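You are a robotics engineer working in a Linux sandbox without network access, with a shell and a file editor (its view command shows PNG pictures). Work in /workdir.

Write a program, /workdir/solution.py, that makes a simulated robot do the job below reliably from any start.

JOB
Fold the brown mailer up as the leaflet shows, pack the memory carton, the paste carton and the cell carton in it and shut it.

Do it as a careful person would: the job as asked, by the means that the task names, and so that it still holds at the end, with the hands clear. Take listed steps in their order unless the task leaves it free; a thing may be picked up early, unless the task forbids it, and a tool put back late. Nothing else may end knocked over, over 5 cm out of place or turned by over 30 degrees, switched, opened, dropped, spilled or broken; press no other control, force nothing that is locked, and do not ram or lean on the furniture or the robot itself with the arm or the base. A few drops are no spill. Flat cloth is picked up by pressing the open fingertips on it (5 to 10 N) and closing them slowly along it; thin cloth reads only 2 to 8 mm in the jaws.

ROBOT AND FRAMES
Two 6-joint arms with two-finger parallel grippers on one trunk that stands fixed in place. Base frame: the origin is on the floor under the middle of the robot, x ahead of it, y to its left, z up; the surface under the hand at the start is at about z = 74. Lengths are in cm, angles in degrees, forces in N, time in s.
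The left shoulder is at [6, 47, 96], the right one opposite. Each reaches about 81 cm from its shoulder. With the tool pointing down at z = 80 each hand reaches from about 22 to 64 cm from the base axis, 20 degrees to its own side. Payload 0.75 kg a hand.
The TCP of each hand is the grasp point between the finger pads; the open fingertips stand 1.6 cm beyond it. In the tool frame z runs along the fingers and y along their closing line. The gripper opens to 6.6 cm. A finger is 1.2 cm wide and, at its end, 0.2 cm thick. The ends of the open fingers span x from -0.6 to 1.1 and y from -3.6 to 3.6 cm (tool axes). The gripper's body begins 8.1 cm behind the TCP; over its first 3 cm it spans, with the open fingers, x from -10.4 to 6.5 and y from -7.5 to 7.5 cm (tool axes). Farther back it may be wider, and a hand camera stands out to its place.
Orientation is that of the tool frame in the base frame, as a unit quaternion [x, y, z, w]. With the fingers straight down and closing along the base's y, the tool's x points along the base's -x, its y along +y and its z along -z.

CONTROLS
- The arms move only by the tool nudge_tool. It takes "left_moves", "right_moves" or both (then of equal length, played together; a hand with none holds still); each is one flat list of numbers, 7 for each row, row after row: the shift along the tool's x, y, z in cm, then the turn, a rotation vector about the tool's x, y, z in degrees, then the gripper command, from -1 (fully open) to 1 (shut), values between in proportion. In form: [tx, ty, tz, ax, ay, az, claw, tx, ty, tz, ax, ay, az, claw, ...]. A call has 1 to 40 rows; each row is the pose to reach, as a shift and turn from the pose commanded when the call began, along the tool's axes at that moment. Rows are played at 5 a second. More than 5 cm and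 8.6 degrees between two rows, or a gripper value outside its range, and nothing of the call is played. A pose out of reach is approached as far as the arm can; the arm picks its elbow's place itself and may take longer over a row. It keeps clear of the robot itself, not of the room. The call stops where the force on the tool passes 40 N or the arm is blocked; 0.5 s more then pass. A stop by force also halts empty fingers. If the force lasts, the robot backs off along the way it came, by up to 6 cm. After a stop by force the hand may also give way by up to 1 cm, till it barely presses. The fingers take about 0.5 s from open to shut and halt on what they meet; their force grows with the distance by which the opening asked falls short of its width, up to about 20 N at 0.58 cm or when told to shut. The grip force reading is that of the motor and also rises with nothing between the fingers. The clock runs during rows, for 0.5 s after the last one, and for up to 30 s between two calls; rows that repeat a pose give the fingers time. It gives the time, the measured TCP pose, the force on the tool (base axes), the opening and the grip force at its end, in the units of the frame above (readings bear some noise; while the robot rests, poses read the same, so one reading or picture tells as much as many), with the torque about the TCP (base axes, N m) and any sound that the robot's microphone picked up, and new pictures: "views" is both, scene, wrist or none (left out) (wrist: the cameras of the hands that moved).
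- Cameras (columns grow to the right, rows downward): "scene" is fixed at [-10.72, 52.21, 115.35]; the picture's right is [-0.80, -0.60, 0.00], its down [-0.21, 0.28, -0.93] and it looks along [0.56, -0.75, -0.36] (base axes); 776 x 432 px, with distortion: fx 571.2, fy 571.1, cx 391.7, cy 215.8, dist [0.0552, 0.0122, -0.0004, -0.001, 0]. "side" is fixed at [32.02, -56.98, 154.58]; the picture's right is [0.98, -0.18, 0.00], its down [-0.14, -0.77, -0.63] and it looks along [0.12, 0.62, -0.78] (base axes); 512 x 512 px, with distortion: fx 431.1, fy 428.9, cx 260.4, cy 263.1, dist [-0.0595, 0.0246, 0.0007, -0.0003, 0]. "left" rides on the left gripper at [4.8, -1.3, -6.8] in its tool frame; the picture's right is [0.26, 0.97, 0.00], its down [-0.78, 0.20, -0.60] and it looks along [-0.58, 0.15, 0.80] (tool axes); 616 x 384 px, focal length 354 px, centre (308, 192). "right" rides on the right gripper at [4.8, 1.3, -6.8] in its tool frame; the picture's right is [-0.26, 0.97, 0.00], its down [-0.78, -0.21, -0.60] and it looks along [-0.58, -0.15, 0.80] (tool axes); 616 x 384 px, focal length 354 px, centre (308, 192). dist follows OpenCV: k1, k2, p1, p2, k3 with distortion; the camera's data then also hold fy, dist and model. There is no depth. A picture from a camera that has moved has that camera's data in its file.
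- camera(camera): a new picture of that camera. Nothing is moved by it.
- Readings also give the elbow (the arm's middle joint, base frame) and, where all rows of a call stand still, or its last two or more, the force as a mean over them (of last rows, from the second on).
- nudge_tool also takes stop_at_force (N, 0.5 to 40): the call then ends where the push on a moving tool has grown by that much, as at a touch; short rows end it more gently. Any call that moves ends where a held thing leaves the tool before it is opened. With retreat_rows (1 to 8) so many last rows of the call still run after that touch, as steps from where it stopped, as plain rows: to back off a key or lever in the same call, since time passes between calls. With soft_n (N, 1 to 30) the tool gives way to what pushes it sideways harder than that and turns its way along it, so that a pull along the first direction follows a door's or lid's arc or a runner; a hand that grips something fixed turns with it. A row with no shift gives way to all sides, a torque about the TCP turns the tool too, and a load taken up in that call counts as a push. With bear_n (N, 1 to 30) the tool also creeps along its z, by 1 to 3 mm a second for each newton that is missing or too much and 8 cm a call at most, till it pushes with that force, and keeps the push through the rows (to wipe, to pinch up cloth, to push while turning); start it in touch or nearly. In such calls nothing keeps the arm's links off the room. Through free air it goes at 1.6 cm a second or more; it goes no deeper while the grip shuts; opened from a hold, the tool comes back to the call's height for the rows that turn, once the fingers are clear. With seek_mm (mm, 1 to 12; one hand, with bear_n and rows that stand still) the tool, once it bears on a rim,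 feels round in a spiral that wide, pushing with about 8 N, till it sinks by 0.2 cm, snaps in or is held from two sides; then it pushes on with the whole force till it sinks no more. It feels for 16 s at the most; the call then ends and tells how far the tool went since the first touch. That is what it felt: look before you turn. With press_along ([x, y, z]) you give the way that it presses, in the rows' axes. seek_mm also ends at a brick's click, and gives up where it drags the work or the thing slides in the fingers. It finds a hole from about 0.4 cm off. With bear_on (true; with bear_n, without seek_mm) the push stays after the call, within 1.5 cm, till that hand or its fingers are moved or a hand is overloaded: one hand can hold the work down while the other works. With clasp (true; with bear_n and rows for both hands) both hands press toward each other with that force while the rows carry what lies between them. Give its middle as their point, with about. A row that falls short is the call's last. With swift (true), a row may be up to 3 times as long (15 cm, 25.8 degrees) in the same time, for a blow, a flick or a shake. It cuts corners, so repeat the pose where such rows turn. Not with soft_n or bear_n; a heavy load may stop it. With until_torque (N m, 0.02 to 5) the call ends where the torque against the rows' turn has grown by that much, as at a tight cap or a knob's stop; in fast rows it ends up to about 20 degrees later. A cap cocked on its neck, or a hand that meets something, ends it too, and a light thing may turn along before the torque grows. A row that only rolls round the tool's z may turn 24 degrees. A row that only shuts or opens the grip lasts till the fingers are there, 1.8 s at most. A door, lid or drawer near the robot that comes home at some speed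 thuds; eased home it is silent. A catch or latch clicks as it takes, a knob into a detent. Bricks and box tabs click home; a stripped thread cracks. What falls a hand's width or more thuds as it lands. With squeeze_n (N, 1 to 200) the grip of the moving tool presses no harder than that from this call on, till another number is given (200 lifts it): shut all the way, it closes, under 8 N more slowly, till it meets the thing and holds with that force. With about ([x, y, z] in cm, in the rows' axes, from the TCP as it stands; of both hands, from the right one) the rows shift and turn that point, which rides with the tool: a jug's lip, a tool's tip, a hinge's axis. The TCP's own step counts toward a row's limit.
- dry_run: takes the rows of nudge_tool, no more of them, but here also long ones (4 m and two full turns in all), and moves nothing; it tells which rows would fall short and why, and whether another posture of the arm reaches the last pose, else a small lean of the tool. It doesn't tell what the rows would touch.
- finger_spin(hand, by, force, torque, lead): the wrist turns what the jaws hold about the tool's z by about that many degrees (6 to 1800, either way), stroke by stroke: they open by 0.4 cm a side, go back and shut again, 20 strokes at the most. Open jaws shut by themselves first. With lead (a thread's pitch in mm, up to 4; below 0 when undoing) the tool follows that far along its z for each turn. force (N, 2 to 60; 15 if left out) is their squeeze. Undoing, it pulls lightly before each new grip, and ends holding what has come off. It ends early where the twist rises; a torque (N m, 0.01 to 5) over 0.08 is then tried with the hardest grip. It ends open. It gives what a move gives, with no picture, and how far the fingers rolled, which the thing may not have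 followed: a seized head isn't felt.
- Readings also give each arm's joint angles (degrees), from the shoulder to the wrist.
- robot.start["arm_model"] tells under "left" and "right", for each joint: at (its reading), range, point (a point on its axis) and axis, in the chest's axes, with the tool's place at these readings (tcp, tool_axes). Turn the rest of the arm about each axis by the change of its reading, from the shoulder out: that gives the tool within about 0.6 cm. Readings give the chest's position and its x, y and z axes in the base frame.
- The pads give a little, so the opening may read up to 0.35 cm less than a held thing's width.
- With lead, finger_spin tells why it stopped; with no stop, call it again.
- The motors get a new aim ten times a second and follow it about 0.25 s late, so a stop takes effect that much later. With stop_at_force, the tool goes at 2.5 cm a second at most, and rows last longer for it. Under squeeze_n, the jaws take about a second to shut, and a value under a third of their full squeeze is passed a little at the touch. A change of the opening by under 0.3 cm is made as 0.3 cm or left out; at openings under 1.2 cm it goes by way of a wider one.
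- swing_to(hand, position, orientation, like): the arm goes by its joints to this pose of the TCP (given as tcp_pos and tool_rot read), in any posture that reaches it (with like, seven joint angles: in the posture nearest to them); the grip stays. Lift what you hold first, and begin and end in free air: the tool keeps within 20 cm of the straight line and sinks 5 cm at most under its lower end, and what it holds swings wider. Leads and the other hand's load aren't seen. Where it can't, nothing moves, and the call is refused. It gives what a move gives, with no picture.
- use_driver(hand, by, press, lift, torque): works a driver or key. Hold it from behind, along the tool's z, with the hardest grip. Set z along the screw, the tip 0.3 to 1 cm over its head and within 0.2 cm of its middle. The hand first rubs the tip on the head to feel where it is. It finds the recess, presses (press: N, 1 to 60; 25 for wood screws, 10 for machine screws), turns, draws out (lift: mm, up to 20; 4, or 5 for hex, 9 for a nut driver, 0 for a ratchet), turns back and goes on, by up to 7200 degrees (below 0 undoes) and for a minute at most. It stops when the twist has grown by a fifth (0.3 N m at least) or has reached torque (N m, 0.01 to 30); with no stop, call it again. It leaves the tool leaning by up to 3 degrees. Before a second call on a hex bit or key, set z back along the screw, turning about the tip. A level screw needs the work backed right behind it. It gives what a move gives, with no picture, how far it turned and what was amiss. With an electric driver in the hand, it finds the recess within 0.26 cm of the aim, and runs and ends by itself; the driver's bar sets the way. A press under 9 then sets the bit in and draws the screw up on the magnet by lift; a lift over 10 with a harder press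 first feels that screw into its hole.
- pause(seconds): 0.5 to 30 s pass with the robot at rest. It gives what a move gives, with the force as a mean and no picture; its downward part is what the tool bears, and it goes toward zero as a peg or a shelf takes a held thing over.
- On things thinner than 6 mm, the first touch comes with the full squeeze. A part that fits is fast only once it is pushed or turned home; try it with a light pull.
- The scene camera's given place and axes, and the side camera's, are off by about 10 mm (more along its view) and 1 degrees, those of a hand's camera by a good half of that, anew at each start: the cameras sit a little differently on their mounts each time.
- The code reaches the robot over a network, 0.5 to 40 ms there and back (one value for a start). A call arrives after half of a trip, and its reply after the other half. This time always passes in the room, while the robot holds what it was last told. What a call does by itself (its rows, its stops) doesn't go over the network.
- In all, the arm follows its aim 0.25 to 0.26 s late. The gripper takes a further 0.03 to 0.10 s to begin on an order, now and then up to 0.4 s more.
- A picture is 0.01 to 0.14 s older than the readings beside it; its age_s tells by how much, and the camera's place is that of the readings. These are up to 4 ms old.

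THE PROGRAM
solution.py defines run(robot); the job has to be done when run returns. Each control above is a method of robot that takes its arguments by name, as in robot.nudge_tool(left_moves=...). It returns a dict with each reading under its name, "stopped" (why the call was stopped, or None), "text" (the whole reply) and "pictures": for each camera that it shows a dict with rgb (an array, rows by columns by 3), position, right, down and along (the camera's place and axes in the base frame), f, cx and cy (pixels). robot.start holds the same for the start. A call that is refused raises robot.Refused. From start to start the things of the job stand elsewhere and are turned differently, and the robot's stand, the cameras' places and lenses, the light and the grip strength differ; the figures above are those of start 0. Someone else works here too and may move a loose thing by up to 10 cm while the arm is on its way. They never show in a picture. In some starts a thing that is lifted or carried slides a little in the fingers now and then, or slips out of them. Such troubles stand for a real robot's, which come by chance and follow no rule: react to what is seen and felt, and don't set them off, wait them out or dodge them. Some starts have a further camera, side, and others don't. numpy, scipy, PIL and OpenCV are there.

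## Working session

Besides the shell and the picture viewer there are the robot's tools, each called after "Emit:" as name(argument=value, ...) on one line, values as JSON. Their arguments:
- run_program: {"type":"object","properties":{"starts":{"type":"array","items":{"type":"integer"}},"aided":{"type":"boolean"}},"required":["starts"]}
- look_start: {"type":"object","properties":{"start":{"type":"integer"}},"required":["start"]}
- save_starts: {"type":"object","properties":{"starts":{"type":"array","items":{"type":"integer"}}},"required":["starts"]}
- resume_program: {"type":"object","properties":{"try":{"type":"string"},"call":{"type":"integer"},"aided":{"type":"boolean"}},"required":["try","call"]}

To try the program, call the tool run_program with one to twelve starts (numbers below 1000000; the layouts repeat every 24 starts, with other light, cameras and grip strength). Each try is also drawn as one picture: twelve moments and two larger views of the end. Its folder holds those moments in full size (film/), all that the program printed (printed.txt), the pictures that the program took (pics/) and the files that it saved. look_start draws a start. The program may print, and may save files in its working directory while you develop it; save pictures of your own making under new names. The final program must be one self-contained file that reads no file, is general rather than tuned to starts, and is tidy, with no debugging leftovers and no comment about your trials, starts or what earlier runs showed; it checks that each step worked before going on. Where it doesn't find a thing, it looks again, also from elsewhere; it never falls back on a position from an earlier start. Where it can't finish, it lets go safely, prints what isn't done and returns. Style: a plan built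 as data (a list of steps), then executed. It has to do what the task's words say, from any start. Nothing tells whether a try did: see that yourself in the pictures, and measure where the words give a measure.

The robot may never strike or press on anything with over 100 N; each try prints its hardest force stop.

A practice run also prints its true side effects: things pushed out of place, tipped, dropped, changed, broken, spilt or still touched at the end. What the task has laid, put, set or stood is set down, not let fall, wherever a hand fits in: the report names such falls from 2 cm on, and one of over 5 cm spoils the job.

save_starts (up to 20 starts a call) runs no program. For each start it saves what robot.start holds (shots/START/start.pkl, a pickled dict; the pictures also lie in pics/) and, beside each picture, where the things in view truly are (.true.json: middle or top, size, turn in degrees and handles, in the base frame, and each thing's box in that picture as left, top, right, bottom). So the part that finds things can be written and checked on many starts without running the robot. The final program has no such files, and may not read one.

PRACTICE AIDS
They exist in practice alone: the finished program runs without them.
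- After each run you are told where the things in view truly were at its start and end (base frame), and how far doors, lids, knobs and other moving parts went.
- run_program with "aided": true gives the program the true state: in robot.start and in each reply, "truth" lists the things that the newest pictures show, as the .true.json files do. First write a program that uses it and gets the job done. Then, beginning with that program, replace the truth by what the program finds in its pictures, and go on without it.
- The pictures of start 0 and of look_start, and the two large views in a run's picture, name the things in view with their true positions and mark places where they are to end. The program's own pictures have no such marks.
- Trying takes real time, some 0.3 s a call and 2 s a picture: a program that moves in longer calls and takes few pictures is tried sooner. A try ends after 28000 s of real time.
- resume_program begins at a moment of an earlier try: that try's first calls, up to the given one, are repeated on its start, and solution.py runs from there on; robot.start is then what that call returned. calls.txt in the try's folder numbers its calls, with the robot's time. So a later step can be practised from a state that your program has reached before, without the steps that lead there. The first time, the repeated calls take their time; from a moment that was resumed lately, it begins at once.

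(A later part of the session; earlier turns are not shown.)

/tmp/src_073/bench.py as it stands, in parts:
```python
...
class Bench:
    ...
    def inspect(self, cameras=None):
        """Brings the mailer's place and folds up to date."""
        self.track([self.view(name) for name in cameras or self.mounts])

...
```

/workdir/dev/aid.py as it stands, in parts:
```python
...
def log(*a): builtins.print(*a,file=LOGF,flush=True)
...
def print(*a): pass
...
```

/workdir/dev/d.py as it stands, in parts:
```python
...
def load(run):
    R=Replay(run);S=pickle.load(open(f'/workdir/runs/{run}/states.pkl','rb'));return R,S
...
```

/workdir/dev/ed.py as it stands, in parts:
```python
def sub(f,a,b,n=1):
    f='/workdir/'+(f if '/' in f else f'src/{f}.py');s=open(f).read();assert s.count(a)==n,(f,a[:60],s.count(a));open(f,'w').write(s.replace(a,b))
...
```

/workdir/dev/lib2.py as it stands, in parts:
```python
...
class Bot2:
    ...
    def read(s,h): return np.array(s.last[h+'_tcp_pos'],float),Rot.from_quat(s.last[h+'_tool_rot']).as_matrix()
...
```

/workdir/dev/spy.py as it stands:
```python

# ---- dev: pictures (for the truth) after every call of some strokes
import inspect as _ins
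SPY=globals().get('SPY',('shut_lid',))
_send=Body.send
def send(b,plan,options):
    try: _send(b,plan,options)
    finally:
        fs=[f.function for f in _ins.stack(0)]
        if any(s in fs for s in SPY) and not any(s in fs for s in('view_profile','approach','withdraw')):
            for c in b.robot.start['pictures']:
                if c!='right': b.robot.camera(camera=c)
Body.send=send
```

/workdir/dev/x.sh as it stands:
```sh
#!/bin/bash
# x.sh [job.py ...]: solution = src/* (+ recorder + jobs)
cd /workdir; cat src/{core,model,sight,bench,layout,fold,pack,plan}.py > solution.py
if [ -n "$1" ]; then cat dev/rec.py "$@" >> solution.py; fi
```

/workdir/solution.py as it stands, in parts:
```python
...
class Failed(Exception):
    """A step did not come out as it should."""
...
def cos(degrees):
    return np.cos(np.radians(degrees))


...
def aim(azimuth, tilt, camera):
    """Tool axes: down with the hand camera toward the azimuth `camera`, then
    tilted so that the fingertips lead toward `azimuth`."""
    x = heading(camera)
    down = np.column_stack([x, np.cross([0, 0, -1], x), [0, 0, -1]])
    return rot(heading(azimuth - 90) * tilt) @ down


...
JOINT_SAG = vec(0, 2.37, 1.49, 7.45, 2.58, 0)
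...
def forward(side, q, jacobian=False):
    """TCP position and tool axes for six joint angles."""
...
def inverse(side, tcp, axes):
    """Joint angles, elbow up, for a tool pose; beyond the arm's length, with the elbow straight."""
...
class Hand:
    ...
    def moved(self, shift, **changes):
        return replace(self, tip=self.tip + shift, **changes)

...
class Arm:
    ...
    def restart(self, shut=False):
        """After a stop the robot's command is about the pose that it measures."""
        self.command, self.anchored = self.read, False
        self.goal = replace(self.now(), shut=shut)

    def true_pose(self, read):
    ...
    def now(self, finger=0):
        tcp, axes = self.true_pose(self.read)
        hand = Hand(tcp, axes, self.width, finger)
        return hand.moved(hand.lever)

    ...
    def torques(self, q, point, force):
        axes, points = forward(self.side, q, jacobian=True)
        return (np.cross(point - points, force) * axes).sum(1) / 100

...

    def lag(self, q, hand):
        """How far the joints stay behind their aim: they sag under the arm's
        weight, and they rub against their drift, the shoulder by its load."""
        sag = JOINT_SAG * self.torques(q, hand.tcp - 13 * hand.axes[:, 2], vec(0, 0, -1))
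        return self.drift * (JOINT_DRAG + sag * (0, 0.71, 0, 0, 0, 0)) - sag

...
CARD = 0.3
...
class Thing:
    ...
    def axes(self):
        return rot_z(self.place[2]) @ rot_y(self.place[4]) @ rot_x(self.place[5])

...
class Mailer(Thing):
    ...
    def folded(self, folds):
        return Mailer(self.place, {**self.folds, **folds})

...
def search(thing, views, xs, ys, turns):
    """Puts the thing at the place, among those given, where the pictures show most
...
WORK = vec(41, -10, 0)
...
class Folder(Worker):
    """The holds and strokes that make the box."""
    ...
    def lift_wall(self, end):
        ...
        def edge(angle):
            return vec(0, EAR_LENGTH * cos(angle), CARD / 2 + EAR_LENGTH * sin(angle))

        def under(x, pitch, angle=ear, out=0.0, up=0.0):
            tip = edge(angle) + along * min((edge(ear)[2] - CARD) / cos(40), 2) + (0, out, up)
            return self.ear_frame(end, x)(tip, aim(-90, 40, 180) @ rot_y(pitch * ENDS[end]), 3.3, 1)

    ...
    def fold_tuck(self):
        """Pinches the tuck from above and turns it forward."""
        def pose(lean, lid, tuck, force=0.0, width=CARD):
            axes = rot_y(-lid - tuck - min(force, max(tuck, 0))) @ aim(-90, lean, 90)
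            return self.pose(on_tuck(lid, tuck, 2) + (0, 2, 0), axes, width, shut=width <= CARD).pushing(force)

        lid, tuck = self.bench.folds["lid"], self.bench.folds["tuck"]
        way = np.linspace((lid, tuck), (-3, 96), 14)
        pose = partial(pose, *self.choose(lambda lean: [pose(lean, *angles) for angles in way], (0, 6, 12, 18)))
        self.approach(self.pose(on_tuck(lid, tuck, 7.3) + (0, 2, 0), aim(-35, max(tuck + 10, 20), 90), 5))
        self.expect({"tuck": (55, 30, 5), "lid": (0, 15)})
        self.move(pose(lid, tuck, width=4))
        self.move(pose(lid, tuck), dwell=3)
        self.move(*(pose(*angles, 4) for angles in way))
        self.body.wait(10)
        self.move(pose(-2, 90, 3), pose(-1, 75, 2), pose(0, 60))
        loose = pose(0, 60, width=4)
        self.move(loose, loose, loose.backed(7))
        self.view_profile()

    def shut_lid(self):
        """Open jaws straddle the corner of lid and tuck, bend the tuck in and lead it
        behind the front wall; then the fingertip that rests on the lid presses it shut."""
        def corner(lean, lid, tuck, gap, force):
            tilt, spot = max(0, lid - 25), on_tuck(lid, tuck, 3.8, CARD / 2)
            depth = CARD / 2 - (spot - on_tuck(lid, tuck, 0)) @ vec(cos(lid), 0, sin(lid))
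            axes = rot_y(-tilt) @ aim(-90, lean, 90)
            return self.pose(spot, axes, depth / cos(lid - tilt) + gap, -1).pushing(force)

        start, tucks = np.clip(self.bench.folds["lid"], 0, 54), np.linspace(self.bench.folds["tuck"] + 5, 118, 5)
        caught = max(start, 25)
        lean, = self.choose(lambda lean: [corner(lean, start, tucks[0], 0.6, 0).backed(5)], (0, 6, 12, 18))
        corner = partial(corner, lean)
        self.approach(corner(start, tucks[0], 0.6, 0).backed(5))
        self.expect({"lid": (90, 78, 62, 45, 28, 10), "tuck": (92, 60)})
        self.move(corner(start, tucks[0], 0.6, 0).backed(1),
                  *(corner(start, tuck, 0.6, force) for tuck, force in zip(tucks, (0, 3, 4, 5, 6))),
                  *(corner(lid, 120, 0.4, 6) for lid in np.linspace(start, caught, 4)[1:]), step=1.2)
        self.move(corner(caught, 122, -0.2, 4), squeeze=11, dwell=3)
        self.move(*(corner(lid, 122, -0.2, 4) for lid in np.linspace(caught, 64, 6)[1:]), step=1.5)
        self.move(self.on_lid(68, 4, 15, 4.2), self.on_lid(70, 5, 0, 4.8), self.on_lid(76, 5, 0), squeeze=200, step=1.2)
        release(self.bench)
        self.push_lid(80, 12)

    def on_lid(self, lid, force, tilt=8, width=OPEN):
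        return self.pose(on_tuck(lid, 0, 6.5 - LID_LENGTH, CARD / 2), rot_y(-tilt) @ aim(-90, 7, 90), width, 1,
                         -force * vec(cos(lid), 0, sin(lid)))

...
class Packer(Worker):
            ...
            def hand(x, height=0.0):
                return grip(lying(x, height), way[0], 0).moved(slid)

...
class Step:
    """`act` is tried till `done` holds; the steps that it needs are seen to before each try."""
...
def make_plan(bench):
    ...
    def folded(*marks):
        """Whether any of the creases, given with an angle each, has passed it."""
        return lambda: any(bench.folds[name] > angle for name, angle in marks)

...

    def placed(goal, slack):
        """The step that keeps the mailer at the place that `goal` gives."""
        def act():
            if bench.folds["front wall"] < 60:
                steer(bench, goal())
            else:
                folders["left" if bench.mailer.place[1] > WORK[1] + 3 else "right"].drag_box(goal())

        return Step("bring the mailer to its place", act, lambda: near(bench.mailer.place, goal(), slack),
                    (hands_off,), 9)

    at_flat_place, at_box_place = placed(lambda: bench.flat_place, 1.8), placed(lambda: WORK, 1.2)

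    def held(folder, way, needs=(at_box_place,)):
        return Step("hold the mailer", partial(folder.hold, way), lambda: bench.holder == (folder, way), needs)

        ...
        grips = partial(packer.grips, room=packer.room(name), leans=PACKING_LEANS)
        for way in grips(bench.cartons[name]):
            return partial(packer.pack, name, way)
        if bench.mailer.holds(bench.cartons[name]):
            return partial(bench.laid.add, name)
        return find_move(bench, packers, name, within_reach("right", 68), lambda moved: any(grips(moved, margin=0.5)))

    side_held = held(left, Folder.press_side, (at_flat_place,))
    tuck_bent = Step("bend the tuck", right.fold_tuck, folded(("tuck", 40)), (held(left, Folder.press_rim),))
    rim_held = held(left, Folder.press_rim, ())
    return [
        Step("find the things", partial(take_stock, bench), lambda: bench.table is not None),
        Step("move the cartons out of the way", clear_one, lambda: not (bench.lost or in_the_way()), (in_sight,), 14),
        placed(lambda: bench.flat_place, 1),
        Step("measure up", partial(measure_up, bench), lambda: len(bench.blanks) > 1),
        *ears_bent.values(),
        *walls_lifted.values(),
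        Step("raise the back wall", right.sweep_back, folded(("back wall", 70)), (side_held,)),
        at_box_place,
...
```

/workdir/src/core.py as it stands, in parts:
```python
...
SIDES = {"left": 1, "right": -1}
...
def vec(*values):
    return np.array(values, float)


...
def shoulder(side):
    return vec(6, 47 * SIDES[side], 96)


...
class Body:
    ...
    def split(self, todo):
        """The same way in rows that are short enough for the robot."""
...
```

View /tmp/m.png

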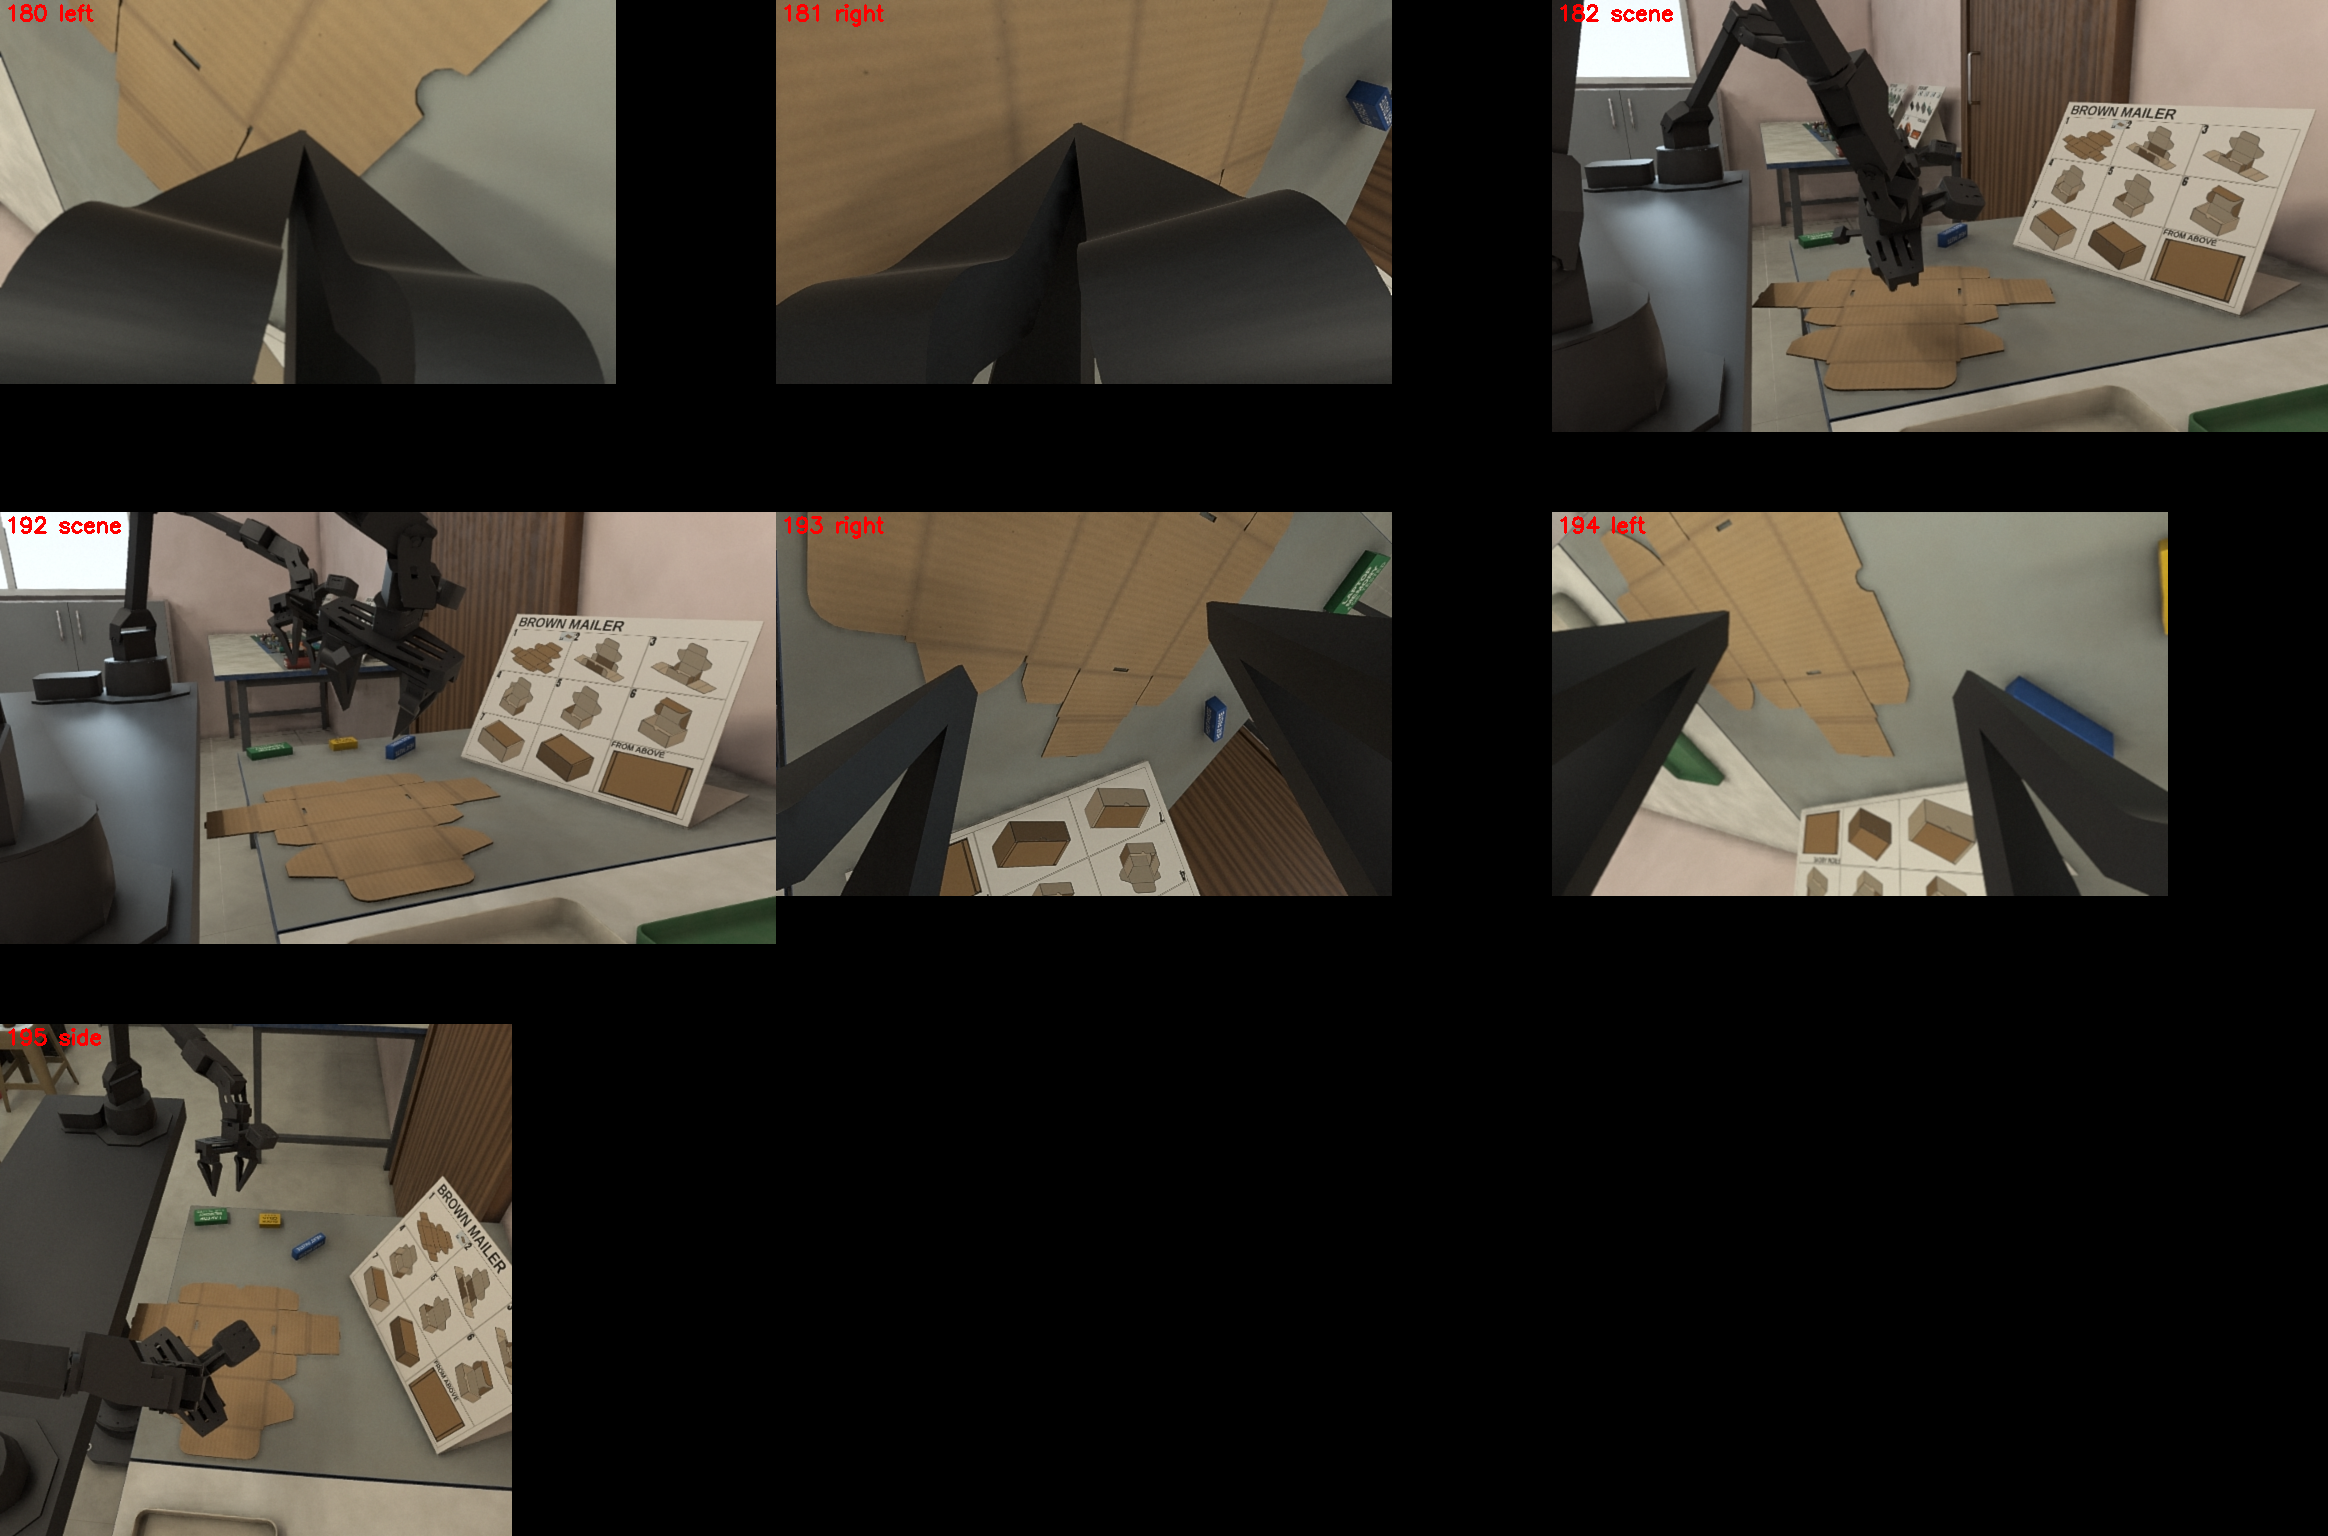

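```bash
cd /workdir; export OMP_NUM_THREADS=1; cat > /tmp/s4.py <<'E'
exec(open('/workdir/dev/d.py').read().split("if __name__")[0])
import re
for d in sorted(glob.glob('/workdir/runs/07[24]_*')):
    run=os.path.basename(d)
    try: R,S=load(run)
    except Exception: continue
    acts=[(int(m[1]),m[2]) for m in re.finditer(r'^#(\d+) (.*)',open(d+'/log.txt').read(),re.M)]
    for (a,w),(b,_) in zip(acts,acts[1:]):
        if w.startswith('bring') and S['states'][a]['folds']['front wall']<60:
            L=[e for e in R.log if a<e[0]<=b and e[1]=='nudge_tool']
            if len(L)<4: continue
            s=f'{run[4:]} #{a} '
            for h in SIDES:
                if h+'_moves' in L[2][2]:
                    p=vec(*L[2][3][h+'_tcp_pos']);r=np.linalg.norm((p-shoulder(h))[:2])
                    s+=f" {h[0]} r{r:.0f} Fz {L[1][3][h+'_wrist_force'][2]:.0f}>{L[2][3][h+'_wrist_force'][2]:.0f}>{vec(*L[3][3][h+'_wrist_force']).round().astype(int)}"
            print(s,'STOP' if L[3][3]['stopped'] else '')
E
python3 /tmp/s4.py
```

```text
start149 #139  l r61 Fz 4>14>[ 9 -5  2] r r41 Fz 4>19>[-13  -4  16] 
start149 #152  l r62 Fz 4>13>[ 9 -5  3] r r43 Fz 4>17>[-10  -3  12] 
start154 #101  r r45 Fz 4>17>[-2 -8 13] 
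start154 #112  l r64 Fz 4>15>[ 9 -5  4] r r42 Fz 5>13>[-10  -6  12] 
start154 #124  l r62 Fz 4>14>[10 -6  2] r r43 Fz 5>13>[-11  -4  12] 
start154 #136  l r58 Fz 5>13>[11 -5  3] r r44 Fz 4>13>[-13  -1  17] 
start155 #111  r r44 Fz 4>15>[-3 -8 14] 
start155 #123  l r63 Fz 4>13>[ 9 -4  5] r r41 Fz 4>14>[-10  -6  15] 
start155 #136  l r59 Fz 3>16>[ 8 -4  5] r r43 Fz 4>16>[-11  -3  13] 
start157 #75  r r36 Fz 5>16>[-8 -8 13] 
start157 #87  l r63 Fz 4>17>[ 6 -8  6] r r38 Fz 4>17>[-9 -6 12] 
start161 #72  l r68 Fz 6>15>[ 3 -9  6] r r40 Fz 5>16>[-3 -9 14] 
start161 #181  l r58 Fz 4>13>[11 -4  4] r r46 Fz 4>13>[6 7 7] 
start164 #57  l r52 Fz 6>24>[-8  6 18] r r39 Fz 4>20>[-13  -2  18] 
start164 #175  l r58 Fz 4>16>[ 9 -2  6] r r46 Fz 5>18>[6 6 6] 
start166 #89  r r51 Fz 4>14>[8 2 1] 
start166 #100  l r62 Fz 4>13>[10 -4  4] r r41 Fz 4>15>[-12  -5  15] 
start166 #112  l r62 Fz 2>14>[ 8 -4  5] r r43 Fz 5>12>[-12  -5  13] 
start166 #124  l r63 Fz 4>16>[10 -8  1] r r44 Fz 4>14>[-11  -5  11] 
start166 #233  l r57 Fz 4>11>[-2 10 14] r r45 Fz 5>14>[4 7 2] 
start167 #73  r r35 Fz 4>16>[-6 -9 12] 
start167 #85  l r61 Fz 4>15>[-4 -1  4] r r38 Fz 4>15>[8 2 0] 
start167 #204  l r54 Fz 6>17>[-12   7  18] r r41 Fz 4>16>[-12  -1  16] 
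start170 #87  l r65 Fz 3>12>[ 2 -7  6] r r33 Fz 4>18>[-10  -7  14] 
start171 #165  l r66 Fz 6>13>[8 0 5] r r37 Fz 3>22>[-9 -9 15] 
start171 #178  l r61 Fz 5>12>[-7  7  4] r r38 Fz 4>20>[ 4  2 -1] STOP
start171 #195  l r62 Fz 5>12>[10 -4  4] r r40 Fz 4>16>[-14  -6  17] 
start171 #208  l r62 Fz 5>14>[ 8 -4  4] r r41 Fz 4>14>[-11  -6  15] 
start171 #221  l r57 Fz 4>15>[10 -5  5] r r41 Fz 3>19>[-14  -3  18] 
start171 #340  l r56 Fz 4>11>[-12   5  14] r r42 Fz 4>17>[-12  -2  16] 
start172 #89  l r68 Fz 6>17>[ 2 -6  6] r r36 Fz 5>18>[ -6 -10  15] 
start172 #232  l r58 Fz 4>14>[11 -4  4] r r45 Fz 4>15>[9 6 8] 
start174 #57  l r60 Fz 4>17>[ 9 -9  5] r r38 Fz 5>13>[-5 -6 10] 
start174 #176  l r55 Fz 5>16>[-10  11  16] r r43 Fz 4>12>[-11   0  14] 
start180 #90  l r68 Fz 5>13>[ 6 -9  6] r r38 Fz 4>16>[ -6 -10  17] 
start180 #200  l r58 Fz 4>18>[10 -4  6] r r45 Fz 4>12>[9 6 4] 
start186 #86  r r32 Fz 5>21>[-4 -9 16] 
start186 #98  l r66 Fz 5>15>[ 9 -6  6] r r33 Fz 4>18>[-10  -8  16] 
start186 #111  l r58 Fz 4>13>[10 -4  7] r r41 Fz 5>18>[-11  -3  17] 
start186 #230  l r56 Fz 5>17>[-11   9  14] r r42 Fz 4>16>[-12   2  18] 
start187 #74  r r47 Fz 5>16>[6 0 2] 
start187 #86  l r64 Fz 4>15>[ 8 -3  5] r r37 Fz 4>17>[-7 -4 11] 
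start187 #99  l r61 Fz 4>14>[10 -3  4] r r39 Fz 5>18>[-11  -3  12] 
start187 #112  l r62 Fz 4>14>[ 9 -4  3] r r40 Fz 4>18>[-8 -4 12] 
start187 #125  l r57 Fz 4>13>[ 9 -3  4] r r39 Fz 4>16>[-11   0  15] 
start187 #244  l r57 Fz 4>17>[-10   2  15] r r41 Fz 5>16>[-11  -3  13] 
start189 #85  r r38 Fz 4>19>[-6 -8 12] 
start189 #97  l r59 Fz 5>13>[ 2 -9  6] r r38 Fz 4>16>[7 0 1] 
start189 #159  l r56 Fz 5>15>[ 8 -1  4] r r41 Fz 4>11>[7 7 7] 
start189 #229  l r57 Fz 5>16>[-12   3  16] r r38 Fz 4>14>[-10  -7  12] 
```

```bash
cd /workdir; cat dev/ed.py; python3 - <<'E'
exec(open('/workdir/dev/ed.py').read())
import inspect
print(inspect.signature(sub))
E
cat dev/inject.py
```

```text
def sub(f,a,b,n=1):
    f='/workdir/'+(f if '/' in f else f'src/{f}.py');s=open(f).read();assert s.count(a)==n,(f,a[:60],s.count(a));open(f,'w').write(s.replace(a,b))
def cut(f,a,z,b):
    "replace from a up to (not including) z"
    f='/workdir/'+(f if '/' in f else f'src/{f}.py');s=open(f).read();assert s.count(a)==1,(f,a[:60],s.count(a));i=s.index(a);j=s.index(z,i+1) if z else len(s);open(f,'w').write(s[:i]+b+s[j:])
(f, a, b, n=1)

# ---- dev: practice troubles, keyed on the run folder (after aid.py)
import inspect as _i
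START=int(re.search(r'start(\d+)',os.getcwd())[1]) if 'start' in os.getcwd() else -1
if START in NOSIDE:
    _init=Bench.__init__
    def init(B,robot): _init(B,robot);B.mounts.pop('side',None)
    Bench.__init__=init
if START in SLIP:
    _send=Body.send;LEFT=list(SLIP[START])
    def send(b,plan,opt):
        st=_i.stack(0);names=[f.function for f in st];what=next((f.frame.f_locals['name'] for f in st if f.function in('pack','carry')),None)
        if b.carrying and LEFT and what==LEFT[0][0] and LEFT[0][1] in names and LEFT[0][2] in names+[None] and (LEFT[0][2] or not {'travel','pick'}&set(names)):
            part=LEFT.pop(0)[3];h=next(iter(plan[0]));_send(b,plan[:max(1,int(len(plan)*part))],opt);c=1-2*min(b[h].width+.8,6.6)/6.6
            b.robot.nudge_tool(**{h+'_moves':[0]*6+[c]});b.note(b.robot.nudge_tool(**{h+'_moves':[0]*6+[1]}));log(f'  #{b.robot.n} INJECTED SLIP')
            b[h].restart(True);b.anchor(h)
            raise Stopped('stopped in row 2: the held thing left the tool')
        _send(b,plan,opt)
    Body.send=send
```

```bash
cd /workdir; python3 - <<'E'
exec(open('/workdir/dev/ed.py').read())
sub('core','''        """After a stop the robot's command is about the pose that it measures."""
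        self.command, self.anchored = self.read, False
        self.goal = replace(self.now(), shut=shut)
''','''        """After a stop the robot keeps the pose that it measures, so its command lies above that by about the sag."""
        q = inverse(self.side, *self.read)
        self.goal, self.anchored = replace(self.now(), shut=shut), False
        self.command = forward(self.side, q - 0.8 * self.sag(q, self.goal))
''')
sub('core','''    def lag(self, q, hand):
        """How far the joints stay behind their aim: they sag under the arm's
        weight, and they rub against their drift, the shoulder by its load."""
        sag = JOINT_SAG * self.torques(q, hand.tcp - 13 * hand.axes[:, 2], vec(0, 0, -1))
''','''    def sag(self, q, hand):
        """How far the joints give under the arm's weight."""
        return JOINT_SAG * self.torques(q, hand.tcp - 13 * hand.axes[:, 2], vec(0, 0, -1))

    def lag(self, q, hand):
        """How far the joints stay behind their aim: they sag, and they rub
        against their drift, the shoulder by its load."""
        sag = self.sag(q, hand)
''')
sub('fold','''min((edge(ear)[2] - CARD) / cos(40), 2)''','''min(0.62 * edge(ear)[2] / cos(40), 2)''')
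sub('fold','''aim(-35, max(tuck + 10, 20), 90), 5))''','''aim(-35, max(lid + tuck + 10, 20), 90), 5))''')
sub('fold','''self.on_lid(76, 5, 0), squeeze=200, step=1.2)
''','''self.on_lid(76, 5, 0), squeeze=200, step=1.2)
        if self.arm.now(self.arm.goal.finger).tip[2] > self.arm.goal.tip[2] + 1.2:
            raise Failed("the tuck doesn't go down behind the front wall")
''')
sub('plan','''    def placed(goal, slack):''','''    def placed(goal, slack, tries=9):''')
sub('plan','''                    (hands_off,), 9)

    at_flat_place, at_box_place = placed(lambda: bench.flat_place, 1.8), placed(lambda: WORK, 1.2)
''','''                    (hands_off,), tries)

    at_flat_place, at_box_place = placed(lambda: bench.flat_place, 1.8), placed(lambda: WORK, 1.2, 4)
''')
sub('plan','''    tuck_bent = Step("bend the tuck", right.fold_tuck, folded(("tuck", 40)), (held(left, Folder.press_rim),))
    rim_held = held(left, Folder.press_rim, ())
''','''    overhung = folded(("tuck", 20), ("lid", 30))
    rim_held = held(left, Folder.press_rim, (replace(at_box_place, done=lambda: overhung() or at_box_place.done()),))
    tuck_bent = Step("bend the tuck", right.fold_tuck, folded(("tuck", 40)), (rim_held,))
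''')
E
cat > dev/miss.py <<'E'

# ---- dev: spoil the first try at the lid, keyed on the run folder (after aid.py)
START=int(re.search(r'start(\d+)',os.getcwd())[1]) if 'start' in os.getcwd() else -1
if START in MISS:
    _shut=Folder.shut_lid;_ot=on_tuck;_move=Folder.move;_ol=Folder.on_lid
    def shut_lid(f):
        global on_tuck
        kind=MISS.pop(START,None)
        if not kind: return _shut(f)
        log('  INJECTED MISS',kind)
        if kind[0]=='T': on_tuck=lambda lid,tuck,*a:_ot(lid,min(tuck,kind[1]),*a)
        else:
            calls=[0]
            def move(*poses,**k):
                calls[0]+=1
                if 3<=calls[0]<=4: poses=[p.moved(vec(*kind[1])) for p in poses]
                _move(f,*poses,**k)
            f.move=move
        try: _shut(f)
        finally: on_tuck=_ot;f.__dict__.pop('move',None)
    Folder.shut_lid=shut_lid
E
cat > /tmp/cfg.py <<'E'
SPY=('shut_lid','fold_tuck')
MISS={200:('T',85),206:('T',100),192:('O',(0.8,0,2.2)),193:('O',(0.5,0,1.6)),195:('T',92),196:('O',(0,0,3))}
E
dev/x.sh; OMP_NUM_THREADS=1 python3 dev/sim.py 2 | tail -5; dev/x.sh /tmp/cfg.py dev/aid.py dev/spy.py dev/miss.py; python3 -c "import ast;ast.parse(open('/workdir/solution.py').read())"
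```

```text
2 [ 41. -10.] 848s 338c 192p cpu78 lcarry:m(15,0)>[56,15,0] rcarry:p(15,0)>[66,-30,44] lcarry:c(25,180)>[54,8,185] [fold_ear carton left 0.3] lcarry:m(15,0)>[38,8,20] rpack:m(15,0) rpack:p(15,0) lslide:c30>[54,9,185] lcarry:c(15,180)>[38,8,205] rpack:c(15,180) 
```

Emit:
run_program(starts=[192,193,195,196,200,206,197,198,202,209], aided=true)

```text
start 192: the program ran to its end; ended at 1359 s after 811 calls; force stops 0; side effects: none; picture: runs/075_start192/film.png
truly, at the start (base frame, cm): brown mailer middle [33.9, -15.0, 74.1], turned -105.0 degrees; memory carton middle [50.4, 12.8, 74.8], turned 21.0 degrees; brown mailer inside top [34.2, -15.1, 74.3], turned -105.0 degrees; paste carton middle [37.6, 14.4, 74.9], turned -171.0 degrees; cell carton middle [57.0, -0.1, 74.8], turned 2.0 degrees; brown mailer front wall middle [25.9, -12.8, 74.1], turned to 0.0 degrees (shut 90.0, open 0.0); brown mailer back wall middle [41.9, -17.2, 74.1], turned to -0.0 degrees (shut 90.0, open 0.0); brown mailer left outer wall middle [37.0, -3.4, 74.1], turned to -0.0 degrees (shut 90.0, open 0.0); brown mailer left front ear middle [28.8, -2.5, 74.1], turned to -0.0 degrees (shut 90.0, open 0.0); brown mailer right outer wall middle [30.7, -26.6, 74.1], turned to -0.0 degrees (shut 90.0, open 0.0); brown mailer right front ear middle [23.2, -23.2, 74.1], turned to -0.0 degrees (shut 90.0, open 0.0); brown mailer left back ear middle [44.6, -6.8, 74.1], turned to 0.0 degrees (shut 90.0, open 0.0); brown mailer left wall top middle [37.9, -0.1, 74.1], turned to -0.0 degrees (shut 90.0, open 0.0); brown mailer right back ear middle [38.9, -27.5, 74.1], turned to 0.0 degrees (shut 90.0, open 0.0); brown mailer left inner wall middle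 [38.8, 3.2, 74.1], turned to -0.0 degrees (shut 90.0, open 0.0); brown mailer right wall top middle [29.8, -29.9, 74.1], turned to -0.0 degrees (shut 90.0, open 0.0)
truly, at the end (base frame, cm): brown mailer middle [42.4, -10.3, 74.1], turned -90.0 degrees; memory carton middle [42.6, -11.1, 75.1], turned 0.0 degrees; paste carton middle [42.7, -15.0, 75.2], turned 179.0 degrees; cell carton middle [42.9, -5.4, 75.1], turned 0.0 degrees; brown mailer right wall top middle [42.3, -18.8, 80.5], turned to 79.8 degrees (shut 90.0, open 0.0); brown mailer right lid wing middle [42.0, -17.8, 81.4], turned to 95.3 degrees (shut 90.0, open 0.0); brown mailer left wall top middle [42.4, -1.8, 80.5], turned to 81.9 degrees (shut 90.0, open 0.0); brown mailer left lid wing middle [42.1, -2.8, 81.4], turned to 95.5 degrees (shut 90.0, open 0.0); brown mailer right outer wall middle [42.3, -19.2, 77.3], turned to 89.7 degrees (shut 90.0, open 0.0); brown mailer right inner wall middle [42.3, -18.4, 77.5], turned to 99.5 degrees (shut 90.0, open 0.0); brown mailer left outer wall middle [42.4, -1.5, 77.3], turned to 89.6 degrees (shut 90.0, open 0.0); brown mailer left inner wall middle [42.4, -2.2, 77.5], turned to 97.4 degrees (shut 90.0, open 0.0); brown mailer tuck flap middle [36.6, -10.3, 85.3], turned to 52.8 degrees (shut 90.0, open 0.0); brown mailer lid middle [43.3, -10.3, 83.3], turned to 53.7 degrees (shut 90.0, open 0.0); brown mailer front wall middle [37.3, -10.3, 77.3], turned to 91.0 degrees (shut 90.0, open 0.0); brown mailer back wall middle [47.5, -10.3, 77.3], turned to 91.1 degrees (shut 90.0, open 0.0)
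truly, parts that move: brown mailer front wall turns from 90 (shut) to 0 (open) degrees: 0 at the start, 0 to 138.5 on the way, 91 at the end; brown mailer back wall turns from 90 (shut) to 0 (open) degrees: -0 at the start, -0.1 to 92.7 on the way, 91.1 at the end; brown mailer left outer wall turns from 90 (shut) to 0 (open) degrees: -0 at the start, -0.2 to 90.4 on the way, 89.6 at the end; brown mailer left front ear turns from 90 (shut) to 0 (open) degrees: -0 at the start, -5.6 to 168.7 on the way, 90 at the end; brown mailer right outer wall turns from 90 (shut) to 0 (open) degrees: -0 at the start, -0 to 90.4 on the way, 89.7 at the end; brown mailer right front ear turns from 90 (shut) to 0 (open) degrees: -0 at the start, -5.2 to 160 on the way, 89.5 at the end; brown mailer left back ear turns from 90 (shut) to 0 (open) degrees: 0 at the start, -20.6 to 152.9 on the way, 89.5 at the end; brown mailer left wall top turns from 90 (shut) to 0 (open) degrees: -0 at the start, -0 to 98.2 on the way, 81.9 at the end
NOT DONE shut the lid

start 193: the program ran to its end; ended at 1357 s after 800 calls; force stops 1, the hardest at 40 N; side effects: none; picture: runs/075_start193/film.png
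truly, at the start (base frame, cm): brown mailer middle [43.4, -10.5, 74.1], turned -129.0 degrees; memory carton middle [35.7, 13.8, 74.8], turned 108.0 degrees; brown mailer inside top [43.7, -10.8, 74.3], turned -129.0 degrees; paste carton middle [42.3, 14.1, 74.9], turned -86.0 degrees; cell carton middle [62.2, 12.4, 74.8], turned -88.0 degrees; brown mailer right front ear middle [30.2, -13.7, 74.1], turned to -0.0 degrees (shut 90.0, open 0.0); brown mailer right outer wall middle [35.7, -19.8, 74.1], turned to -0.0 degrees (shut 90.0, open 0.0); brown mailer front wall middle [37.0, -5.3, 74.1], turned to 0.0 degrees (shut 90.0, open 0.0); brown mailer right wall top middle [33.5, -22.5, 74.1], turned to -0.0 degrees (shut 90.0, open 0.0); brown mailer right inner wall middle [31.4, -25.1, 74.1], turned to -0.0 degrees (shut 90.0, open 0.0); brown mailer right back ear middle [42.8, -24.0, 74.1], turned to 0.0 degrees (shut 90.0, open 0.0); brown mailer back wall middle [49.8, -15.8, 74.1], turned to -0.0 degrees (shut 90.0, open 0.0); brown mailer left front ear middle [43.9, 2.9, 74.1], turned to -0.0 degrees (shut 90.0, open 0.0); brown mailer left outer wall middle [51.0, -1.3, 74.1], turned to -0.0 degrees (shut 90.0, open 0.0); brown mailer right lid wing middle [49.7, -28.7, 74.1], turned to 0.0 degrees (shut 90.0, open 0.0); brown mailer left back ear middle [56.5, -7.4, 74.1], turned to 0.0 degrees (shut 90.0, open 0.0)
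truly, at the end (base frame, cm): brown mailer middle [42.5, -10.7, 74.1], turned -87.0 degrees; memory carton middle [42.7, -11.5, 75.1], turned 4.0 degrees; brown mailer inside top [42.9, -10.7, 74.3], turned -87.0 degrees; paste carton middle [42.8, -15.6, 75.2], turned -179.0 degrees; cell carton middle [42.7, -6.2, 75.1], turned 1.0 degrees; brown mailer right lid wing middle [42.4, -18.3, 81.4], turned to 93.9 degrees (shut 90.0, open 0.0); brown mailer right wall top middle [42.8, -19.2, 80.5], turned to 79.8 degrees (shut 90.0, open 0.0); brown mailer left wall top middle [42.1, -2.2, 80.5], turned to 81.7 degrees (shut 90.0, open 0.0); brown mailer left lid wing middle [41.7, -3.2, 81.4], turned to 95.0 degrees (shut 90.0, open 0.0); brown mailer right outer wall middle [42.9, -19.5, 77.3], turned to 89.7 degrees (shut 90.0, open 0.0); brown mailer right inner wall middle [42.8, -18.8, 77.5], turned to 99.5 degrees (shut 90.0, open 0.0); brown mailer tuck flap middle [36.6, -11.0, 85.6], turned to 46.1 degrees (shut 90.0, open 0.0); brown mailer left outer wall middle [42.1, -1.9, 77.3], turned to 89.6 degrees (shut 90.0, open 0.0); brown mailer left inner wall middle [42.1, -2.6, 77.5], turned to 97.6 degrees (shut 90.0, open 0.0); brown mailer lid middle [43.4, -10.7, 83.3], turned to 54.0 degrees (shut 90.0, open 0.0); brown mailer front wall middle [37.4, -10.9, 77.3], turned to 90.9 degrees (shut 90.0, open 0.0)
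truly, parts that move: brown mailer right front ear turns from 90 (shut) to 0 (open) degrees: -0 at the start, -7.6 to 157.1 on the way, 89.5 at the end; brown mailer right outer wall turns from 90 (shut) to 0 (open) degrees: -0 at the start, -0 to 90.4 on the way, 89.7 at the end; brown mailer front wall turns from 90 (shut) to 0 (open) degrees: 0 at the start, 0 to 139.8 on the way, 90.9 at the end; brown mailer right wall top turns from 90 (shut) to 0 (open) degrees: -0 at the start, -0 to 98 on the way, 79.8 at the end; brown mailer right inner wall turns from 90 (shut) to 0 (open) degrees: -0 at the start, -0 to 112.7 on the way, 99.5 at the end; brown mailer right back ear turns from 90 (shut) to 0 (open) degrees: 0 at the start, -22.7 to 151.3 on the way, 89.5 at the end; brown mailer back wall turns from 90 (shut) to 0 (open) degrees: -0 at the start, -0.1 to 92.7 on the way, 91.1 at the end; brown mailer left front ear turns from 90 (shut) to 0 (open) degrees: -0 at the start, -6.8 to 164.6 on the way, 89.8 at the end
NOT DONE shut the lid

start 195: the program ran to its end; ended at 1430 s after 874 calls; force stops 1, the hardest at 40 N; side effects: none; picture: runs/075_start195/film.png
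truly, at the start (base frame, cm): brown mailer middle [41.8, -16.0, 74.1], turned 123.0 degrees; memory carton middle [35.2, 18.8, 74.8], turned -90.0 degrees; brown mailer inside top [41.4, -16.2, 74.3], turned 123.0 degrees; paste carton middle [58.5, 9.2, 74.9], turned -135.0 degrees; cell carton middle [46.0, 19.9, 74.8], turned -157.0 degrees; brown mailer right back ear middle [29.1, -11.4, 74.1], turned to 0.0 degrees (shut 90.0, open 0.0); brown mailer right outer wall middle [35.3, -5.9, 74.1], turned to -0.0 degrees (shut 90.0, open 0.0); brown mailer right wall top middle [33.4, -3.0, 74.1], turned to -0.0 degrees (shut 90.0, open 0.0); brown mailer back wall middle [34.8, -20.5, 74.1], turned to -0.0 degrees (shut 90.0, open 0.0); brown mailer right inner wall middle [31.6, -0.1, 74.1], turned to -0.0 degrees (shut 90.0, open 0.0); brown mailer right lid wing middle [22.5, -16.5, 74.1], turned to 0.0 degrees (shut 90.0, open 0.0); brown mailer right front ear middle [42.8, -2.5, 74.1], turned to -0.0 degrees (shut 90.0, open 0.0); brown mailer lid middle [27.9, -24.9, 74.1], turned to -0.0 degrees (shut 90.0, open 0.0); brown mailer front wall middle [48.7, -11.5, 74.1], turned to 0.0 degrees (shut 90.0, open 0.0); brown mailer left back ear middle [40.7, -29.5, 74.1], turned to 0.0 degrees (shut 90.0, open 0.0); brown mailer left outer wall middle [48.2, -26.1, 74.1], turned to -0.0 degrees (shut 90.0, open 0.0)
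truly, at the end (base frame, cm): brown mailer middle [44.0, -10.2, 74.1], turned -81.0 degrees; memory carton middle [44.0, -11.1, 75.1], turned -172.0 degrees; brown mailer inside top [44.4, -10.1, 74.3], turned -81.0 degrees; paste carton middle [45.1, -15.3, 75.2], turned -172.0 degrees; cell carton middle [43.4, -5.5, 75.1], turned -171.0 degrees; brown mailer right lid wing middle [44.8, -17.9, 81.4], turned to 89.7 degrees (shut 90.0, open 0.0); brown mailer left wall top middle [42.7, -1.8, 80.5], turned to 82.7 degrees (shut 90.0, open 0.0); brown mailer left lid wing middle [42.4, -2.7, 81.4], turned to 91.7 degrees (shut 90.0, open 0.0); brown mailer right wall top middle [45.3, -18.6, 80.5], turned to 81.5 degrees (shut 90.0, open 0.0); brown mailer tuck flap middle [38.1, -11.1, 85.7], turned to 42.4 degrees (shut 90.0, open 0.0); brown mailer left outer wall middle [42.6, -1.4, 77.3], turned to 89.6 degrees (shut 90.0, open 0.0); brown mailer right outer wall middle [45.4, -18.9, 77.3], turned to 89.6 degrees (shut 90.0, open 0.0); brown mailer left inner wall middle [42.7, -2.1, 77.5], turned to 96.6 degrees (shut 90.0, open 0.0); brown mailer right inner wall middle [45.3, -18.2, 77.5], turned to 97.8 degrees (shut 90.0, open 0.0); brown mailer lid middle [44.9, -10.0, 83.3], turned to 54.1 degrees (shut 90.0, open 0.0); brown mailer front wall middle [39.0, -11.0, 77.3], turned to 91.0 degrees (shut 90.0, open 0.0)
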